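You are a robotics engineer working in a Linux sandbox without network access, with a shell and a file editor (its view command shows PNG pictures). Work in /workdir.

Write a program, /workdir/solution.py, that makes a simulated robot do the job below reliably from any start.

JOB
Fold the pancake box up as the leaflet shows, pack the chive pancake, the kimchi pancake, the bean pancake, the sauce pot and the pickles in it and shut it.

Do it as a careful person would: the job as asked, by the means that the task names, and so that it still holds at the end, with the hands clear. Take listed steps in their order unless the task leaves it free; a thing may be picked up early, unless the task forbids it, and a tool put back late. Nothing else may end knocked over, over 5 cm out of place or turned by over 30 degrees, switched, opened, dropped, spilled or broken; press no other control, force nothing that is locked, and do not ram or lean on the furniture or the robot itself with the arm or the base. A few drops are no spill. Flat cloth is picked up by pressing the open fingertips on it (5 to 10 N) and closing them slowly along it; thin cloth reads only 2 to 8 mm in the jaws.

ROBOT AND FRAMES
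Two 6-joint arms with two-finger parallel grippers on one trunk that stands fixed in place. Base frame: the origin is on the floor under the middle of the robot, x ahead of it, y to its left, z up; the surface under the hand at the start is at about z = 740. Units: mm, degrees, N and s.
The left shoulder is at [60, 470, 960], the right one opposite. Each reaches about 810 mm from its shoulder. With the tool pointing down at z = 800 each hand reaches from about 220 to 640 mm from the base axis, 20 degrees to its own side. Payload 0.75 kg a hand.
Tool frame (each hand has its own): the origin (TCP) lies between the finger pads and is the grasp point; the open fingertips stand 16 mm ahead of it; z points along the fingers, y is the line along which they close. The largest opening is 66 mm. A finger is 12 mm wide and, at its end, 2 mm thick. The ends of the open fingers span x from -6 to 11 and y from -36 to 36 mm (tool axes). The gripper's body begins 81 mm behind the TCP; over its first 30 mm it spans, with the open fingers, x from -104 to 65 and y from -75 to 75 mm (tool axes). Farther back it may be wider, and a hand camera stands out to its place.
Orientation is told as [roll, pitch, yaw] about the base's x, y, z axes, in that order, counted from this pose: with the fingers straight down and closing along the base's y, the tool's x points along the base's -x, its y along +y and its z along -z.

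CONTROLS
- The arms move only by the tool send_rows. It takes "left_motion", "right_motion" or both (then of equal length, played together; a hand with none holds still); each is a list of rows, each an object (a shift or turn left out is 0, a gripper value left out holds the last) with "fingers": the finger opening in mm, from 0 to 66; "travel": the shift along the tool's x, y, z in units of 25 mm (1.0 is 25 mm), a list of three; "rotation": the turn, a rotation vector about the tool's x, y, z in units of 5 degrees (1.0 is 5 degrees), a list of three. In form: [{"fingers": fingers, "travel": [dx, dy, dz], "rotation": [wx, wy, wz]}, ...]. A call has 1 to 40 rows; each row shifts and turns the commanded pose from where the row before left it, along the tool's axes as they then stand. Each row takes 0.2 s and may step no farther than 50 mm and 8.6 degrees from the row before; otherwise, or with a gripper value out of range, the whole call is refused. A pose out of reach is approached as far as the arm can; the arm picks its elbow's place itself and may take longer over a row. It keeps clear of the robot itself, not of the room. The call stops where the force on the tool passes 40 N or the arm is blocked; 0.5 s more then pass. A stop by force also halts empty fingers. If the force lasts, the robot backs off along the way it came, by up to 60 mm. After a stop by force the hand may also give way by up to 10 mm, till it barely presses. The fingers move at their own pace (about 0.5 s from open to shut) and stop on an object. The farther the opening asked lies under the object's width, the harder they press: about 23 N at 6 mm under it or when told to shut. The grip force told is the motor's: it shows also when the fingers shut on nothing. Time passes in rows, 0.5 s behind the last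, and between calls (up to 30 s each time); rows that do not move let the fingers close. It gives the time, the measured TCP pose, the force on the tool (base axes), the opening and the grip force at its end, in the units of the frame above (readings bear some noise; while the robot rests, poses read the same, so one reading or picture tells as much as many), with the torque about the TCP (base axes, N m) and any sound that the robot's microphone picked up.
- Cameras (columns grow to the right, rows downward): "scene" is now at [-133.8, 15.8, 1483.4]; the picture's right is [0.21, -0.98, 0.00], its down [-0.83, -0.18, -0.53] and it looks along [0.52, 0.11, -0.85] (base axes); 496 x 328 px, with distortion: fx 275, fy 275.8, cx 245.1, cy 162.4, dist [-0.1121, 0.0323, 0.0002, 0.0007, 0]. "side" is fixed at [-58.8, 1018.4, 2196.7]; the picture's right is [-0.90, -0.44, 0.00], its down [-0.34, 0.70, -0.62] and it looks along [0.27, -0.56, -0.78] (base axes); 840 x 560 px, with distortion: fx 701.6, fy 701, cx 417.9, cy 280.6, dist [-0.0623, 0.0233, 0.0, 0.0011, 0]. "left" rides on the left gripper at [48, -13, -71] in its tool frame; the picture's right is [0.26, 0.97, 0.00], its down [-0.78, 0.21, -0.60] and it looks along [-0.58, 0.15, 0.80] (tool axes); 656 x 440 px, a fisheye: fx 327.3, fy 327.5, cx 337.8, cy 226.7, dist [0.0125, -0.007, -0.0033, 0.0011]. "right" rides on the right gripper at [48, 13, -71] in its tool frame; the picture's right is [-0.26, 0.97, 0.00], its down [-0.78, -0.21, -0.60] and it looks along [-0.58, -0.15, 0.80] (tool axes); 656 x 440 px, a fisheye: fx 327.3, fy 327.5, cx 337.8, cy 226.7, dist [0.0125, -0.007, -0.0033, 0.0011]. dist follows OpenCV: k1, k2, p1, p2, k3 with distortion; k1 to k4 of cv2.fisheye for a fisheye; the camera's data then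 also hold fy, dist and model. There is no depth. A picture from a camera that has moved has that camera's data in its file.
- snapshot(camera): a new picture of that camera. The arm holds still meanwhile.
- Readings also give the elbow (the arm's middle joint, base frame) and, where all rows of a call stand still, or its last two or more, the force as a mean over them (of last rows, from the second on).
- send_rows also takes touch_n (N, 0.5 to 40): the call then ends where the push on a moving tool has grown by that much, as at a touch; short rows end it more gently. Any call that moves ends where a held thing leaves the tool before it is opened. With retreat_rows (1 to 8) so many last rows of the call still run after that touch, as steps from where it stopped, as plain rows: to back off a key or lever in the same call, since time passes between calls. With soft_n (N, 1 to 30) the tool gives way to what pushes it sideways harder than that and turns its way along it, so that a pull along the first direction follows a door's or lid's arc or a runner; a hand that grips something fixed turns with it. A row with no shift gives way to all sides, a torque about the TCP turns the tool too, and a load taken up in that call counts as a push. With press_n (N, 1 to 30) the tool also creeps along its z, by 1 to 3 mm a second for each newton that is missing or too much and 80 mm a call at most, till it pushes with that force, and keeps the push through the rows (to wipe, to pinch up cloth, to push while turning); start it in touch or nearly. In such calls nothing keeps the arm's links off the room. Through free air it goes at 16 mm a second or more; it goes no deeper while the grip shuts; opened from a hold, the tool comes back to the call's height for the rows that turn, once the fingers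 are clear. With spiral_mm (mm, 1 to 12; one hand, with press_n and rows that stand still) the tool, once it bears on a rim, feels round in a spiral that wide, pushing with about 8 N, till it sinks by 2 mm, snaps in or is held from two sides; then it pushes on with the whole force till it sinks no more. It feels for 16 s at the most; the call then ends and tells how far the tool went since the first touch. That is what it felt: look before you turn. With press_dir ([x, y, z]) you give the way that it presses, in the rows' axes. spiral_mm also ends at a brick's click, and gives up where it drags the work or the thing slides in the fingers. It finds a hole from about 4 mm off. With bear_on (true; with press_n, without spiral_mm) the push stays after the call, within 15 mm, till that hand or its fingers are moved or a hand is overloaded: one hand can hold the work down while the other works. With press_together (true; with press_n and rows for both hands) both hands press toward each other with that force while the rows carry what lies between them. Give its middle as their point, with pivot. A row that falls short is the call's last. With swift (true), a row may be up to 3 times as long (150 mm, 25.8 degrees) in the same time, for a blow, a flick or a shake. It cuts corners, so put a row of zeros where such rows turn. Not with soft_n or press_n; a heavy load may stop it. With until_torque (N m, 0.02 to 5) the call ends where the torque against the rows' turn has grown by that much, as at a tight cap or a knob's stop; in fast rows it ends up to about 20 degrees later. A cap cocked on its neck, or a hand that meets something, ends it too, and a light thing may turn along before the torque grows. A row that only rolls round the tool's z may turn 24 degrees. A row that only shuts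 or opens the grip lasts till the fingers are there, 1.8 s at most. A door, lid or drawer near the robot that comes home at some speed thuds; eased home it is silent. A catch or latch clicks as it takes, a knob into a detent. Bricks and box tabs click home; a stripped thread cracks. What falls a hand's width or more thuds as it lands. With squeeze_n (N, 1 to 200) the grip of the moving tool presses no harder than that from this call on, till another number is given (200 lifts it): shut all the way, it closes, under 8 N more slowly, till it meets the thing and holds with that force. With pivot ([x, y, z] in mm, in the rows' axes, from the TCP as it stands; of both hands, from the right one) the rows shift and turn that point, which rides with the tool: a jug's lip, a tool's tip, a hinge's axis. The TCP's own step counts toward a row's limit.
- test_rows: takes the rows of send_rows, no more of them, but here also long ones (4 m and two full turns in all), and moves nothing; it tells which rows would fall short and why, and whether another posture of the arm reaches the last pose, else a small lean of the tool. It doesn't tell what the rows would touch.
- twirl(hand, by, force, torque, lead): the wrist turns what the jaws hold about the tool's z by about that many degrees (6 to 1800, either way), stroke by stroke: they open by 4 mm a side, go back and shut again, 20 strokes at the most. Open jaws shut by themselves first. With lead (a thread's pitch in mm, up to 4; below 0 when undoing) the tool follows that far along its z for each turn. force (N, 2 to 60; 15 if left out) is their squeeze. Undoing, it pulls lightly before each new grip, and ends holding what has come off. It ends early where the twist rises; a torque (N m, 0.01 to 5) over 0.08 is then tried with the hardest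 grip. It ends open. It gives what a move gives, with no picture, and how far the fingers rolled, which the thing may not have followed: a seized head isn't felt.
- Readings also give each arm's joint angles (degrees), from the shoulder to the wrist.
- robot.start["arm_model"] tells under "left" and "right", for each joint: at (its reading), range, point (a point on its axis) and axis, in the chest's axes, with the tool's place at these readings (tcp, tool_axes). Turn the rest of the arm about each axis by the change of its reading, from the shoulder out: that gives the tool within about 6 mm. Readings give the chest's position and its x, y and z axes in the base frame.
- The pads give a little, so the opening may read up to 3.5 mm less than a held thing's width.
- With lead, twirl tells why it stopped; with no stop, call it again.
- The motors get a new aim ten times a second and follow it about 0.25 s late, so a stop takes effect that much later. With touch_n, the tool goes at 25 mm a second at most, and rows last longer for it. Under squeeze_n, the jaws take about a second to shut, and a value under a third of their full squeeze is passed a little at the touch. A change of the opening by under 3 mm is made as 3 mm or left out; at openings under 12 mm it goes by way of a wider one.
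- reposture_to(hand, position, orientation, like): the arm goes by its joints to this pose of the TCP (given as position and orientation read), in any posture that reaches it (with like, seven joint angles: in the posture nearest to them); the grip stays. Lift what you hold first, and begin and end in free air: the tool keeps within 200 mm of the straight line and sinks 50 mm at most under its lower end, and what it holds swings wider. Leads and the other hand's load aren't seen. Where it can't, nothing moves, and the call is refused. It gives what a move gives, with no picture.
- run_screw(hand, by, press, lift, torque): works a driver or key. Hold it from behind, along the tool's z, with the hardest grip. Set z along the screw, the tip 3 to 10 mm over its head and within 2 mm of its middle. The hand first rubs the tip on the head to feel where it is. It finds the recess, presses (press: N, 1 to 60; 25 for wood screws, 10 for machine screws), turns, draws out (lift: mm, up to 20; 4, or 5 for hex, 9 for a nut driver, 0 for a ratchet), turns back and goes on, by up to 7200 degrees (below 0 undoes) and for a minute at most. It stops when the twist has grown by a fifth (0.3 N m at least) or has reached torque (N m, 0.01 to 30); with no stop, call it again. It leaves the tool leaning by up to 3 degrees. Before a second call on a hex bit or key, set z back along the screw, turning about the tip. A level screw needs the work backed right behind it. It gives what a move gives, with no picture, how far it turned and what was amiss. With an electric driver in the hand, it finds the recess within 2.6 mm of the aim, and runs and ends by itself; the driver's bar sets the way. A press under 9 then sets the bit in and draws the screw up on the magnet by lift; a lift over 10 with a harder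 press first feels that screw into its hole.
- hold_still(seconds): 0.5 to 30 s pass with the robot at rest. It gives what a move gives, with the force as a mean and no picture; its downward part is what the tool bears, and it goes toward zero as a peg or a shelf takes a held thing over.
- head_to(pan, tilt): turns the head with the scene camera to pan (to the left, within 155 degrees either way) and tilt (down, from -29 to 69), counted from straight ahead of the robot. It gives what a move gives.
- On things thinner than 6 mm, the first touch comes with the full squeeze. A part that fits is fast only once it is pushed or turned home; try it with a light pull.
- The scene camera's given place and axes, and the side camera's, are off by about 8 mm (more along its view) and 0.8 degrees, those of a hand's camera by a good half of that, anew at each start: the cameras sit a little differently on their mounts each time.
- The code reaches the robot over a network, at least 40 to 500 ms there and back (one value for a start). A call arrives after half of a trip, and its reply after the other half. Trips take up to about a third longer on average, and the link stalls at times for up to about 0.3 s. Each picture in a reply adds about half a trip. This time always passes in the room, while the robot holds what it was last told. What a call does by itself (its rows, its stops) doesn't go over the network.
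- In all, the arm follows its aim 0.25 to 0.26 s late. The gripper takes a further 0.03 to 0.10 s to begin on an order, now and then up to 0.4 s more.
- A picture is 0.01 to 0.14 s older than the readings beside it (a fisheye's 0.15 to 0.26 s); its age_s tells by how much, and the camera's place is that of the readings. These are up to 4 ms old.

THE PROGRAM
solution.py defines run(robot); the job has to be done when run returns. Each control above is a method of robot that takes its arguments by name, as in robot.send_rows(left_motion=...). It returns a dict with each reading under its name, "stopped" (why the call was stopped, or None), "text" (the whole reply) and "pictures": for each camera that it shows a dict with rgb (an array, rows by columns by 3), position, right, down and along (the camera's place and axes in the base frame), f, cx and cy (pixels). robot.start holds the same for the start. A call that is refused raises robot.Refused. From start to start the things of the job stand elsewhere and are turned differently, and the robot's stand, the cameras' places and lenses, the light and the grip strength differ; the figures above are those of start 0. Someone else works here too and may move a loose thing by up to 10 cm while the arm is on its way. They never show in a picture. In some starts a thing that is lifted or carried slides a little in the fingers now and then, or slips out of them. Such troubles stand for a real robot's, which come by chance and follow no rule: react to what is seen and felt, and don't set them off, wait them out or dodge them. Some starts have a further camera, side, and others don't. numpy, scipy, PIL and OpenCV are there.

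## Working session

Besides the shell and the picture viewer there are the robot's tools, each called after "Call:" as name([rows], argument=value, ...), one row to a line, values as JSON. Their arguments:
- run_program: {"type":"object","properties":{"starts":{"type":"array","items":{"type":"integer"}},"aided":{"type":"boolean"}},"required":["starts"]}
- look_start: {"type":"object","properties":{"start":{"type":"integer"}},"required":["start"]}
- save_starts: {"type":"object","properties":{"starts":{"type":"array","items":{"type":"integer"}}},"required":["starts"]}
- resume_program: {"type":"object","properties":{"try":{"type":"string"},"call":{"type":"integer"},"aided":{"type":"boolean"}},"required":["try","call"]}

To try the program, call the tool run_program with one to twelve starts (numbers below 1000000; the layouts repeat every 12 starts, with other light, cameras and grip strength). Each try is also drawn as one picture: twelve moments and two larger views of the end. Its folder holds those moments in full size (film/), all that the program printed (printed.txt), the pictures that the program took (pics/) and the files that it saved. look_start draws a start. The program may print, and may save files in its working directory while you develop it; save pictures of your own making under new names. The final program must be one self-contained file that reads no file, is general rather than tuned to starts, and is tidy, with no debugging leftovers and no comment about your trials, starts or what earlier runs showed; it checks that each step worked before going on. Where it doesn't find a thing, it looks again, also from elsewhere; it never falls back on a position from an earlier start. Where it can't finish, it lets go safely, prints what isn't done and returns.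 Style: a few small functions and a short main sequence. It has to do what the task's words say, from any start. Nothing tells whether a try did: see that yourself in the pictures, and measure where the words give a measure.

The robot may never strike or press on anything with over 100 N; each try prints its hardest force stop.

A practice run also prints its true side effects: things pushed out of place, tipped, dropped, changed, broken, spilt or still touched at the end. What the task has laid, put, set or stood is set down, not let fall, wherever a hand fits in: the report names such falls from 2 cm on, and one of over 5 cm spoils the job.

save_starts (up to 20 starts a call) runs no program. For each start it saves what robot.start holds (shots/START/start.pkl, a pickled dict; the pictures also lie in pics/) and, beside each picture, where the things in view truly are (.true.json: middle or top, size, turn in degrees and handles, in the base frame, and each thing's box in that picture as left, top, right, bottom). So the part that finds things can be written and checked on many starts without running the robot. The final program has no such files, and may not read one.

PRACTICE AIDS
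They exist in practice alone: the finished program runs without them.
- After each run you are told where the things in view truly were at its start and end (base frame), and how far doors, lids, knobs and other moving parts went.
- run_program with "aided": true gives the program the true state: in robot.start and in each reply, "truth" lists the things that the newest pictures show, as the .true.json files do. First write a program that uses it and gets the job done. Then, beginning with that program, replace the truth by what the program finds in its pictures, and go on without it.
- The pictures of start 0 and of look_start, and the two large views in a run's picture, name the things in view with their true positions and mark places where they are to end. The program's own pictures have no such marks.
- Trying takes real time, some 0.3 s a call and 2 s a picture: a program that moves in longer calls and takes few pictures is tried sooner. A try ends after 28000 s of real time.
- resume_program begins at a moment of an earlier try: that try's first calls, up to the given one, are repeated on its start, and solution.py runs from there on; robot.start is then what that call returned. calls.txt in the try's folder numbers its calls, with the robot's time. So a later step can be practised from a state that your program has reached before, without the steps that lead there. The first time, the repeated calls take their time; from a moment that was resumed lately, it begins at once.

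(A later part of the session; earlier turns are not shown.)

Call:
resume_program(try="048_start124", call=136, aided=true)

```text
start 124: the program ran to its end; ended at 424 s after 93 calls; force stops 0; side effects: jeon box is still touched; picture: runs/052_start124/film.png
truly, at the start (base frame, mm): pancake box middle [432.0, 58.0, 741.0], turned 158.0 degrees; chive pancake middle [303.0, 392.0, 748.0], turned -132.0 degrees; pancake box inside top [432.0, 57.0, 743.0], turned 158.0 degrees; kimchi pancake middle [638.0, 428.0, 748.0], turned 130.0 degrees; bean pancake middle [585.0, 309.0, 748.0], turned 130.0 degrees; sauce pot middle [565.0, -389.0, 752.0], turned -25.0 degrees; pickles middle [435.0, -371.0, 752.0], turned -60.0 degrees; pancake box right front ear middle [361.0, 219.0, 741.0], turned to -0.0 degrees (shut 90.0, open 0.0); pancake box front wall middle [477.0, 170.0, 741.0], turned to -0.0 degrees (shut 90.0, open 0.0); pancake box wall top middle [488.0, 196.0, 741.0], turned to -0.0 degrees (shut 90.0, open 0.0); pancake box inner wall middle [498.0, 221.0, 741.0], turned to 0.0 degrees (shut 90.0, open 0.0); pancake box right side middle [316.0, 105.0, 741.0], turned to 0.0 degrees (shut 90.0, open 0.0); pancake box left front ear middle [594.0, 125.0, 741.0], turned to -0.0 degrees (shut 90.0, open 0.0); pancake box right back ear middle [271.0, -7.0, 741.0], turned to 0.0 degrees (shut 90.0, open 0.0); pancake box left side middle [549.0, 11.0, 741.0], turned to 0.0 degrees (shut 90.0, open 0.0); pancake box back wall middle [388.0, -54.0, 741.0], turned to -0.0 degrees (shut 90.0, open 0.0)
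truly, at the end (base frame, mm): pancake box middle [365.0, 0.0, 741.0], turned 177.0 degrees; chive pancake middle [303.0, 392.0, 748.0], turned -132.0 degrees; pancake box inside top [365.0, -2.0, 743.0], turned 177.0 degrees; kimchi pancake middle [638.0, 428.0, 748.0], turned 130.0 degrees; bean pancake middle [585.0, 309.0, 748.0], turned 130.0 degrees; sauce pot middle [581.0, -404.0, 752.0], turned -25.0 degrees; pickles middle [477.0, -426.0, 752.0], turned -60.0 degrees; pancake box left side middle [490.0, -6.0, 745.0], turned to 7.5 degrees (shut 90.0, open 0.0); pancake box left back ear middle [484.0, -126.0, 745.0], turned to 0.0 degrees (shut 90.0, open 0.0); pancake box front wall middle [371.0, 121.0, 742.0], turned to 0.1 degrees (shut 90.0, open 0.0); pancake box back wall middle [359.0, -121.0, 741.0], turned to 0.0 degrees (shut 90.0, open 0.0); pancake box right side middle [264.0, 5.0, 766.0], turned to 91.5 degrees (shut 90.0, open 0.0); pancake box wall top middle [372.0, 148.0, 742.0], turned to -0.0 degrees (shut 90.0, open 0.0); pancake box left front ear middle [496.0, 116.0, 745.0], turned to 0.0 degrees (shut 90.0, open 0.0); pancake box inner wall middle [373.0, 175.0, 742.0], turned to -0.0 degrees (shut 90.0, open 0.0); pancake box right front ear middle [253.0, 123.0, 766.0], turned to -35.4 degrees (shut 90.0, open 0.0)
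truly, parts that move: pancake box right front ear turns from 90 (shut) to 0 (open) degrees: -0 at the start, -67.1 to -0 on the way, -35.4 at the end; pancake box front wall turns from 90 (shut) to 0 (open) degrees: -0 at the start, -0 to 0.1 on the way, 0.1 at the end; pancake box wall top turns from 90 (shut) to 0 (open) degrees: -0 at the start, -0 to -0 on the way, -0 at the end; pancake box inner wall turns from 90 (shut) to 0 (open) degrees: 0 at the start, 0 to 0 on the way, -0 at the end; pancake box right side turns from 90 (shut) to 0 (open) degrees: 0 at the start, 0 to 157.3 on the way, 91.5 at the end; pancake box left front ear turns from 90 (shut) to 0 (open) degrees: -0 at the start, -0 to -0 on the way, 0 at the end; pancake box right back ear turns from 90 (shut) to 0 (open) degrees: 0 at the start, -67.1 to 0 on the way, -35.5 at the end; pancake box left side turns from 90 (shut) to 0 (open) degrees: 0 at the start, 0 to 27.4 on the way, 7.5 at the end
```

```bash
cd /workdir; ls; ls w; ls -d */ | head; ls tries 2>/dev/null | tail -20
```

```text
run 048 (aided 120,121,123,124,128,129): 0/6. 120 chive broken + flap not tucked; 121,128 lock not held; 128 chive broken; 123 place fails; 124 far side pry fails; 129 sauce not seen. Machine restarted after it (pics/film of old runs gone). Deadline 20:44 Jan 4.
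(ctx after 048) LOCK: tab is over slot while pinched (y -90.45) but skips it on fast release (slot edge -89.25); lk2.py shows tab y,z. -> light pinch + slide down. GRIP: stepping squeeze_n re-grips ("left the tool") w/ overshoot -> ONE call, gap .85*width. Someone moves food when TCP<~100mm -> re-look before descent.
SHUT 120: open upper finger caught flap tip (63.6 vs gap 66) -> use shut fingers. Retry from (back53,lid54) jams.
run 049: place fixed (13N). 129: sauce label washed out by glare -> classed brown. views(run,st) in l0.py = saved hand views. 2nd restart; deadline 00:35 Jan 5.
see.py: white balance + reddish/greenish labels, share_seen (>=.78 at true place). t10.py / lv.py RUN starts = offline spot tests.
run 051 (resume 128): light pinch (squeeze 12) + push down -> click. WORKS. pack.py: pick_up/holding/set_down rewritten, on_lid shut fingers (untested).
pics
runs
shots
solution.py
start0
w
Q.pkl
a.png
all.png
b.png
bak45
bak48
base.py
box.py
build.py
cal42.pkl
cam.py
core.py
d1.py
dev.py
dry.sh
ds.py
e1.py
e2.py
e3.py
e4.py
e5.py
e6.py
e7.py
e8.py
e9.py
ed.py
eyes.py
fing.py
fit0.py
fit1.py
fit2.py
fit3.py
fit4.py
fold.py
he.npy
l0.py
l1.py
l2.py
l3.py
lF.py
lay.py
lb.py
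left_mount.npy
lf.py
lg.py
lh.py
lib0.py
lk.py
lk2.py
lp.py
lq.py
lv.py
ly.py
main.py
mk.py
nt.sh
o1.txt
o2.txt
pack.py
prof.py
pv.pkl
rig.py
rig_old.py
right_mount.npy
room.py
s1.py
s2.py
s2_closing_ok.py
scan.py
see.py
steps.py
t1.py
t10.py
t2.py
t3.py
t4.py
t5.py
t6.py
t7.py
t8.py
t9.py
tune.py
v.py
x1.py
x2.py
pics/
runs/
shots/
start0/
w/
```

```bash
cd /workdir/w; cat fold.py
```

```text
# ---------------------------------------------------------------- holding and moving the box

def heel(axes):
    """How far a slanted fingertip's lower corner lies under its middle."""
    return 5 * abs(axes[2, 0])


def hold(rig, arm, x, y, tilt, z=4, force=18):
    """Pin the box to the table with shut fingertips."""
    axes = rig.tilted(arm, *tilt)
    spot = pose([x, y, z + heel(axes)], axes)
    rig.approach(arm, spot.moved(10 * Z))
    rig.go(arm, spot, spot.pushing(-force * Z), step=5)


def work(rig, arm, *poses, step=3, wait=1):
    """Move one hand while the other, which holds the box, leans against its push."""
    holder, plan = rig.other(arm), rig.line(arm, poses, step)
    against = [(holder.aim, holder.gap, holder.push * Z - 0.6 * push * [1, 1, 0]) for _, _, push in plan]
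    rig.play({arm: plan, holder: against}, wait)


def insist(rig, arm, most, seconds):
    """Push harder, up to `most` newtons, till the fingers are where they should be; then let the crease set."""
    for _ in range(4):
        aim = rig.aimed(arm)
        way = unit(aim.push)
        lag = (aim.at - rig.reached(arm).at) @ way
        give = unit(arm.push) @ arm.compliance() @ unit(arm.push)
        if lag < 1 or aim.push @ way > most - 0.05:
            break
        work(rig, arm, aim.pushing(aim.push + min(lag / give, most / 4, most - aim.push @ way) * way))
    rig.call("hold_still", seconds=seconds)


def on_the_way(frame, x, share):
    """The box's frame when it has made this share of the way to lie square, x in front of the robot."""
    return frame.moved(share * np.array([x - frame.origin[0], -frame.origin[1], -atan(*frame.axes[1::-1, 0])]))


def place(rig, x):
    """Drag the box, under a fingertip of each hand, till it lies square, x in front of the robot."""
    spots = {rig.front: pose([0, -45, 3.5], rig.tilted(rig.front, -8, 15, 0)),
             rig.back: pose([20, 270, 3], rig.tilted(rig.back, 0, 0, 0))}
    for _ in range(8):
        start, goal = rig.frame, on_the_way(rig.frame, x, 1)
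        shift, turn = np.linalg.norm(goal.origin - start.origin), acos(start.axes[0, 0])
        rig.say(f'place {shift:.0f} {turn:.1f}')  #DEV
        if shift < 9 and turn < 2:
            return
        rig.travel({arm: spot.above(15) for arm, spot in spots.items()})
        rig.play({arm: rig.line(arm, [spot, spot.pushing(-13 * Z)], 4) for arm, spot in spots.items()})
        plans = {arm: [] for arm in spots}
        for share in np.linspace(0, 1, int(shift / 6 + turn) + 3):
            rig.frame = on_the_way(start, x, share)
            for arm, spot in spots.items():
                friction = 6.5 * unit(goal.world(spot.at) - start.world(spot.at))
                plans[arm].append((arm.inverse(*rig.frame.world_pose(spot), arm.aim), 0, friction - 13 * Z))
        rig.play(plans, 3)
        rig.say('drag', rig.back); rig.say('drag', rig.front)  #DEV
        watch(rig, *rig.arms)
        look(rig)
    raise Trouble("the box does not slide to where both hands reach it")


# ---------------------------------------------------------------- folding

def pinned(rig, holder, pin):
    """Have a hand pin the box, and see that the box has not moved before it got there."""
    tries = 0
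    while not holder.push.any():
        if (tries := tries + 1) > 4:
            raise Trouble("the box cannot be held down")
        pin(rig)
        meant = rig.aimed(holder).at
        look(rig)
        if np.linalg.norm(rig.aimed(holder).at - meant) > 5:
            watch(rig, holder)


def crease(rig, arm, name, least, pin, bend):
    """Pin the box and bend a crease, a little farther each time, till it stays at `least` degrees or more."""
    for extra in (0, 4, 7, 9, 10):
        with rig.trying():
            pinned(rig, rig.other(arm), pin)
            bend(extra)
        watch(rig, *[hand for hand in rig.arms if hand is arm or not hand.push.any()])
        look(rig, name)
        if rig.angles[name] >= least - extra / 3:
            return
    raise Trouble(f"the box's {name} does not stay folded")


def pry(rig, arm, hinge, out, length, axes, lift, push, heights):
    """Press an open finger on a flat panel's edge and lift it by friction, so that a fingertip then fits under it."""
    def finger(reach, z, slope, inward=0, upward=0):
        return pose(hinge + reach * out + (z + heel(axes)) * Z, lean(out, slope) @ axes, 66, out, upward * Z - inward * out)
    r = length - 1
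    rig.approach(arm, finger(r + 7, 10, 10), 0 if rig.fine else 110)
    for top in heights:
        work(rig, arm, finger(r + 6, 0, 10, 0, -3), finger(r, 0, 10, 0.4 * push, -3), finger(r, 0, 12, push, -2), step=2)
        rig.say('in', arm)  #DEV
        work(rig, arm, *[finger(r * cos(a), r * sin(a), 12 + a / 3, push, lift * min(a / 18, 1) - push * sin(a))
                         for a in np.linspace(0, top, 7)[1:]], step=5, wait=3)
        rig.say('lift', arm)  #DEV
        work(rig, arm, finger(r * cos(0.7 * top), r * sin(0.7 * top), 12 + top / 4.5, 0.6 * push),
             *[finger(reach, r * sin(top / 3), 12 + top / 4.5) for reach in (r, r + 7)], step=5)


def on_edge(hinge, out, length, axes, angle, force, hug):
    """An open finger under a panel's edge at this angle, pushing it on with `force` and toward its crease with `hug`."""
    along, onward = cos(angle) * out + sin(angle) * Z, cos(angle) * Z - sin(angle) * out
    edge, steep = hinge + 1.5 * Z + length * along - 1.5 * onward, max(angle, 62)
    tip = edge - min(np.interp(angle, [25, 70], [8, 13]), edge[2]) * (cos(steep) * out + sin(steep) * Z)
    return pose(tip + heel(axes) * Z, axes, np.interp(angle, [20, 90], [60, 30]), out,
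                force * onward - np.interp(angle, [30, 70], [min(hug, 3 * force), 0]) * along)


ENDS = {"far": 1, "near": -1}
SIDE_TILTS = {"near": ((0, 20, 90), (0, 36, 65)), "far": ((0, 38, 90), (0, 36, 105))}


def on_side(rig, end, angle, force):
    out = ENDS[end] * X
    axes = lean(out, np.interp(angle, [50, 110], [22, 8])) @ rig.tilted(rig.back, *SIDE_TILTS[end][0])
    return on_edge(101.5 * out + 50 * Y, out, 48.2, axes, angle, force, 6)


def fold_side(rig, end):
    """Raise a side and bend it far over, so that it springs back to upright."""
    arm, name, out = rig.back, end + " side", ENDS[end] * X

    def bend(extra):
        now = rig.angles.get(name, 0)
        first, most = max(8, now - 15), 152 + extra * (now > 60)
        if now < 8:
            pry(rig, arm, 101.5 * out + 50 * Y, out, 48.2, rig.tilted(arm, *SIDE_TILTS[end][0]), 7, 17, (8, 36))
        rig.approach(arm, on_side(rig, end, first, 0).moved(8 * out), 110 * (now >= 8))
        work(rig, arm, on_side(rig, end, first, 0),
             *[on_side(rig, end, a, np.interp(a, [first - 4, first + 25, 135, 150], [0, 6.5, 6.5, 9]))
               for a in np.linspace(first + 2, most, 15)], step=6)
        rig.say('arc', arm)  #DEV
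        insist(rig, arm, 15 + extra / 2, 5)
        rig.say('held', arm)  #DEV
        work(rig, arm, *[on_side(rig, end, a, max(0, a - 88) / 8.6) for a in range(140, 69, -10)], step=6)
        rig.angles.update({name: 88, end + " front ear": -22, end + " back ear": -22})

    def pin(_):
        place(rig, {"near": 460, "far": 370}[end])
        hold(rig, rig.front, 35 * ENDS[end], 0, SIDE_TILTS[end][1])
    watch(rig, *rig.arms)
    crease(rig, arm, name, 86, pin, bend)


EAR_TILTS = {"far": ((7, 28, 71), (-27, 20, 90)), "near": ((27, 15, 35), (29, 28, 92))}


def propping(rig, holder, end, gap):
    """One fingertip on the floor of the box and, when wide open, the other against the inside of a side."""
    sign, y, axes = ENDS[end], 52 * rig.side(holder), rig.tilted(holder, *EAR_TILTS[end][1])
    span, z = 66 * abs(axes[:, 1]), 4 + heel(axes)
    return pose([sign * (98.5 + 0.14 * (z + span[2]) - span[0] - 5 * abs(axes[0, 0])), y, z], axes, gap, -sign * X)


def on_ear(rig, arm, end, angle, force):
    """Shut fingers behind an ear's upper edge when the ear stands at this angle."""
    out, way, axes = ENDS[end] * X, rig.side(arm) * Y, rig.tilted(arm, *EAR_TILTS[end][0])
    up, inward = sin(86) * Z + cos(86) * out, cos(86) * Z - sin(86) * out
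    along, onward = cos(angle) * way + sin(angle) * inward, cos(angle) * inward - sin(angle) * way
    shaft = 18 * axes[:, 2] / (axes[:, 2] @ up)
    edge = 101.5 * out + 93.3 * way + 1.5 * Z + 46 * up + (np.interp(angle, [0, 60], [42, 36]) + shaft @ along / 2) * along
    return pose(edge - max(9, 4 - shaft @ onward) * onward - shaft, axes, push=force * onward)


def fold_ear(rig, arm, end):
    """Turn an ear far in, so that it springs back to square, while the other hand props its side."""
    name, most, least = (end + " back ear", 160, 90) if arm is rig.back else (end + " front ear", 143, 80)
    holder = rig.other(arm)

    def bend(extra):
        first = 45 if rig.angles.get(name, 0) > 60 else -55
        rig.go(holder, propping(rig, holder, end, 66).pushing(-14 * Z), step=3)
        rig.travel({arm: on_ear(rig, arm, end, first, 0)}, 75)
        work(rig, arm, *[on_ear(rig, arm, end, a, np.interp(a, [-20, 10], [0, 1.6]))
                         for a in np.linspace(first + 10, most + extra, 15)], step=9)
        insist(rig, arm, 4, 3)
        rig.say('held', arm)  #DEV
        work(rig, arm, *[on_ear(rig, arm, end, a, max(0, a - 85) / 38) for a in np.linspace(135, 70, 6)], step=9)
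        rig.go(holder, propping(rig, holder, end, 40).pushing(-14 * Z), step=3)
        rig.angles[name] = least + 5

    def pin(_):
        place(rig, 395)
        loose = propping(rig, holder, end, 40)
        rig.approach(holder, loose.moved(10 * Z))
        rig.go(holder, loose, loose.pushing(-14 * Z), step=3)
    watch(rig, *rig.arms)
    crease(rig, arm, name, least, pin, bend)


AT_FRONT = lean(-X, 10) @ DOWN


def on_front(angle, force):
    axes = lean(-Y, np.interp(angle, [50, 95], [22, 0])) @ AT_FRONT
    return on_edge(-96.5 * Y, -Y, 100.5, axes, angle, force, 3)


def pin_for_front(rig):
    place(rig, 395)
    hold(rig, rig.back, 13, 38, (8, 27, 68))


def raise_front(rig):
    """Bend the front wall up against the ears."""
    arm = rig.front

    def bend(extra):
        pry(rig, arm, -96.5 * Y, -Y, 100.5, DOWN, 3.3, 9 + extra / 4, (9, 32))
        work(rig, arm, on_front(4, 0).moved(-8 * Y))
        work(rig, arm, on_front(4, 0), on_front(4, 1),
             *[on_front(a, np.interp(a, [5, 35], [1, 3.3])) for a in np.linspace(10, 95, 12)], step=8, wait=8)
        rig.say('up', arm)  #DEV
        work(rig, arm, *[on_front(a, np.interp(a, [50, 95], [0, 3.3])) for a in np.linspace(90, 35, 6)], step=8)
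        rig.angles["front"] = 47
    watch(rig, *rig.arms)
    crease(rig, arm, "front", 38, pin_for_front, bend)


def rolling(front, curl):
    """A fingertip on the inner wall, at this angle of the front wall and this sum of the two creases above it."""
    a = front + curl - 90
    tip = folded("inner", np.array([0, -184.5, -1]), {"front": front, "top": curl / 2, "inner": curl / 2})
    return pose(tip - np.interp(a, [0, 20, 90], [1.5, 5, 0]) * Y, lean(-Y, np.interp(a, [-30, 5], [25, 0])) @ AT_FRONT,
                np.interp(a, [-50, 5, 20, 70, 110, 140], [0, 30, 30, 56, 56, 42]), Y,
                np.interp(a, [-45, 0, 80, 110, 160], [0, 3, 7, 7, 0]) * rot(X, -a) @ Y)


TAP_TILTS = {"far": (3, 34, 110), "near": (27, 14, 21)}


def tap_side(rig, end):
    """Nudge a side, which the prop has eased outward, upright again."""
    arm, sign, axes = rig.front, ENDS[end], rig.tilted(rig.front, *TAP_TILTS[end])
    shaft = 15 * axes[:, 2] / axes[2, 2]
    touch = pose([sign * (103 + max(8 - sign * shaft[0], 4)), -70 - shaft[1], 34], axes)
    rig.travel({arm: touch.moved(26 * sign * X)})
    work(rig, arm, touch.pushing(-2 * sign * X))
    rig.say('tap', arm)  #DEV
    work(rig, arm, touch.moved(22 * sign * X))


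def seat_tabs(rig):
    """Pinch the double wall at its foot, ease the grip while pushing down, then press on the wall's top."""
    arm, axes = rig.front, AT_FRONT
    for _ in range(3):
        work(rig, arm, pose([0, -85, 7], axes, 28, push=-8 * Z))
        insist(rig, arm, 20, 0.5)
        rig.say('down', arm)  #DEV
        work(rig, arm, pose([0, -93.3, 7], axes, 8), pose([0, -93.3, 7], axes), step=2, wait=5)
        rig.say('shut', arm)  #DEV
        if arm.opening < 12:
            break
    pinched = arm.opening < 12
    for squeeze_n in (12, 6, 3):
        rig.go(arm, pose([0, -93.3, 3], axes, push=-16 * Z), step=2, wait=3, squeeze_n=squeeze_n)
        rig.say(f'ease {arm.grip:.1f}', arm)  #DEV
    rig.go(arm, pose([0, -93.3, 8], axes, 24), wait=5)
    rig.go(arm, pose([0, -93.3, 70], axes, 24), squeeze_n=200)
    if pinched:
        ridge = pose([0, -90, 53], rig.tilted(arm, 0, 0, -74))
        rig.approach(arm, ridge.moved(10 * Z), 70)
        rig.go(arm, ridge, ridge.pushing(-26 * Z), step=3, wait=3)
        rig.say('press', arm)  #DEV


def lock_front(rig):
    """Roll the inner wall over the ears and press its tabs in, till they are heard to click."""
    arm, clicks = rig.front, rig.clicks
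    straight = [(front, 0) for front in np.linspace(42, 90, 6)] + [(90, curl) for curl in range(30, 141, 10)]
    curled = [(48, 50), (48, 75), (48, 100), (64, 100), (80, 100), (95, 100), (95, 115), (92, 130), (90, 140)]

    def bend(_):
        astride = pose([0, -85, 20], AT_FRONT, 28, push=-5 * Z)
        if rig.angles["front"] < 80:
            for end in ENDS:
                tap_side(rig, end)
            path = [rolling(*angles) for angles in (curled if "inner" in rig.angles else straight)]
            rig.approach(arm, path[0].moved(-25 * Y, push=0 * Z))
            work(rig, arm, *path, astride, step=5)
            rig.say('over', arm)  #DEV
        else:
            rig.approach(arm, pose([0, -90, 20], AT_FRONT, 36))
        rig.angles = dict.fromkeys([*rig.angles, "top", "inner"], 89.5)
        seat_tabs(rig)
    for _ in range(4):
        crease(rig, arm, "front", 83, pin_for_front, bend)
        if rig.clicks > clicks:
            return
    raise Trouble("the tabs of the front wall do not click home")


def pin_for_lid(rig):
    hold(rig, rig.front, 0, 0, (0, 25, 90))


def raise_back(rig):
    """Bend the back wall up by the far end of the lid."""
    arm = rig.back

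    def hook(a):
        return pose([0, 96.5 + 247.5 * cos(a), 2 + 247.5 * sin(a)], lean(Y, np.interp(a, [40, 95], [48, 36])) @ DOWN, 66, Y)

    def bend(extra):
        pry(rig, arm, 96.5 * Y, Y, 271.5, DOWN, 1.2, 7 + extra / 3, (36,))
        work(rig, arm, hook(1).moved(30 * Y), hook(1), step=8)
        work(rig, arm, *map(hook, np.linspace(3, 103, 14)), step=14, wait=15)
        rig.say('up', arm)  #DEV
        work(rig, arm, *map(hook, np.linspace(95, 38, 8)), step=14)
        rig.go(arm, rig.aimed(arm).backed(50))
        rig.angles.update(back=33, lid=12)
    watch(rig, *rig.arms)
    place(rig, 395)
    crease(rig, arm, "back", 20, pin_for_lid, bend)


def jaws(rig, name, along, swing, roll, spot, gap, sink=0):
    """Jaws that reach round a rim of the lid, at a spot (outward, upward) from the crease of the panel there."""
    _, out, crease_at, _ = PANELS[name]
    axis = np.cross(out, Z)
    y = rot(axis, roll) @ Z
    z = rot(y, swing) @ rot(axis, roll) @ -out
    at = (crease_at + spot[0]) * out + along * abs(axis) + (1.5 + spot[1]) * Z
    at, *ends = folded("lid", at + [0 * Z, np.cross(z, y), -y, z], {**rig.angles, "back": rig.angles["back"] - sink})
    return pose(at, (ends - at).T, gap)


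def twist(rig, name, along, swing, most, sink=0):
    """Take a wing or the flap between the fingers and turn it about its crease."""
    arm = rig.back

    def grip(a, gap=0):
        spot = (27 - sink / 2) * np.array([cos(a), sin(a)])
        return jaws(rig, name, along, swing, a, spot, gap, np.interp(a, [55, most], [0, sink]))
    rig.travel({arm: grip(0, 60).backed(50)}, 265)
    rig.go(arm, grip(0, 60))
    rig.settle(arm)
    rig.go(arm, grip(0), wait=4)
    rig.say('grip', arm)  #DEV
    if arm.opening > 1:
        rig.go(arm, *map(grip, np.linspace(0, most, 8)), wait=5)
        rig.say('twist', arm)  #DEV
        rig.go(arm, *map(grip, np.linspace(most, most - 56, 4)))
        rig.angles[name] = 0.52 * most
    loose = rig.aimed(arm).moved(0, gap=24)
    rig.go(arm, loose, wait=3)
    rig.go(arm, loose.backed(45))


def squeeze(rig, name, most):
    """Press a half-folded wing nearly flat on the lid, with one finger behind the lid."""
    arm, sign = rig.back, ENDS[name.split()[0]]

    def grip(a, more):
        tip, edge = np.array([-23, -1.5]), 40 * np.array([cos(a), sin(a)])
        roll = atan(*(edge - tip))
        spot = (tip + edge) / 2 + np.clip(roll / 8, -3, 3) * np.array([cos(roll), -sin(roll)])
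        return jaws(rig, name, 293, sign * (90 - 0.37 * roll), -roll, spot, np.linalg.norm(edge - tip) + more)
    wide = jaws(rig, name, 293, sign * 87, -10, (-3, 20), 66)
    rig.travel({arm: wide.backed(85)}, 250)
    rig.go(arm, wide)
    rig.settle(arm)
    rig.go(arm, grip(73, -2).moved(0, gap=66), grip(73, -2), wait=3)
    rig.say('touch', arm)  #DEV
    rig.go(arm, *[grip(a, np.interp(a, [73, 150], [-2, -5])) for a in np.linspace(73, most, 9)], step=4, wait=25)
    rig.say('squeeze', arm)  #DEV
    loose = grip(118, 0).moved(0, gap=66)
    rig.go(arm, grip(135, -2), grip(118, 0), loose, step=4, wait=3)
    rig.go(arm, loose.backed(85))
    rig.angles[name] = 94


def fold_wing(rig, end):
    name = end + " wing"
    crease(rig, rig.back, name, 55, pin_for_lid, lambda extra: twist(rig, name, 292, 68 * ENDS[end], 130))
    crease(rig, rig.back, name, 84, pin_for_lid, lambda extra: squeeze(rig, name, 151 + extra))


def fold_flap(rig):
    crease(rig, rig.back, "flap", 50, pin_for_lid, lambda extra: twist(rig, "flap", -30, 20, 115 + extra, 20))


def fold_box(rig):
    for end in ("near", "far"):
        fold_side(rig, end)
    for arm in (rig.back, rig.front):
        for end in ENDS:
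            fold_ear(rig, arm, end)
    raise_front(rig)
    lock_front(rig)
    raise_back(rig)
    for end in ENDS:
        fold_wing(rig, end)
    fold_flap(rig)
```

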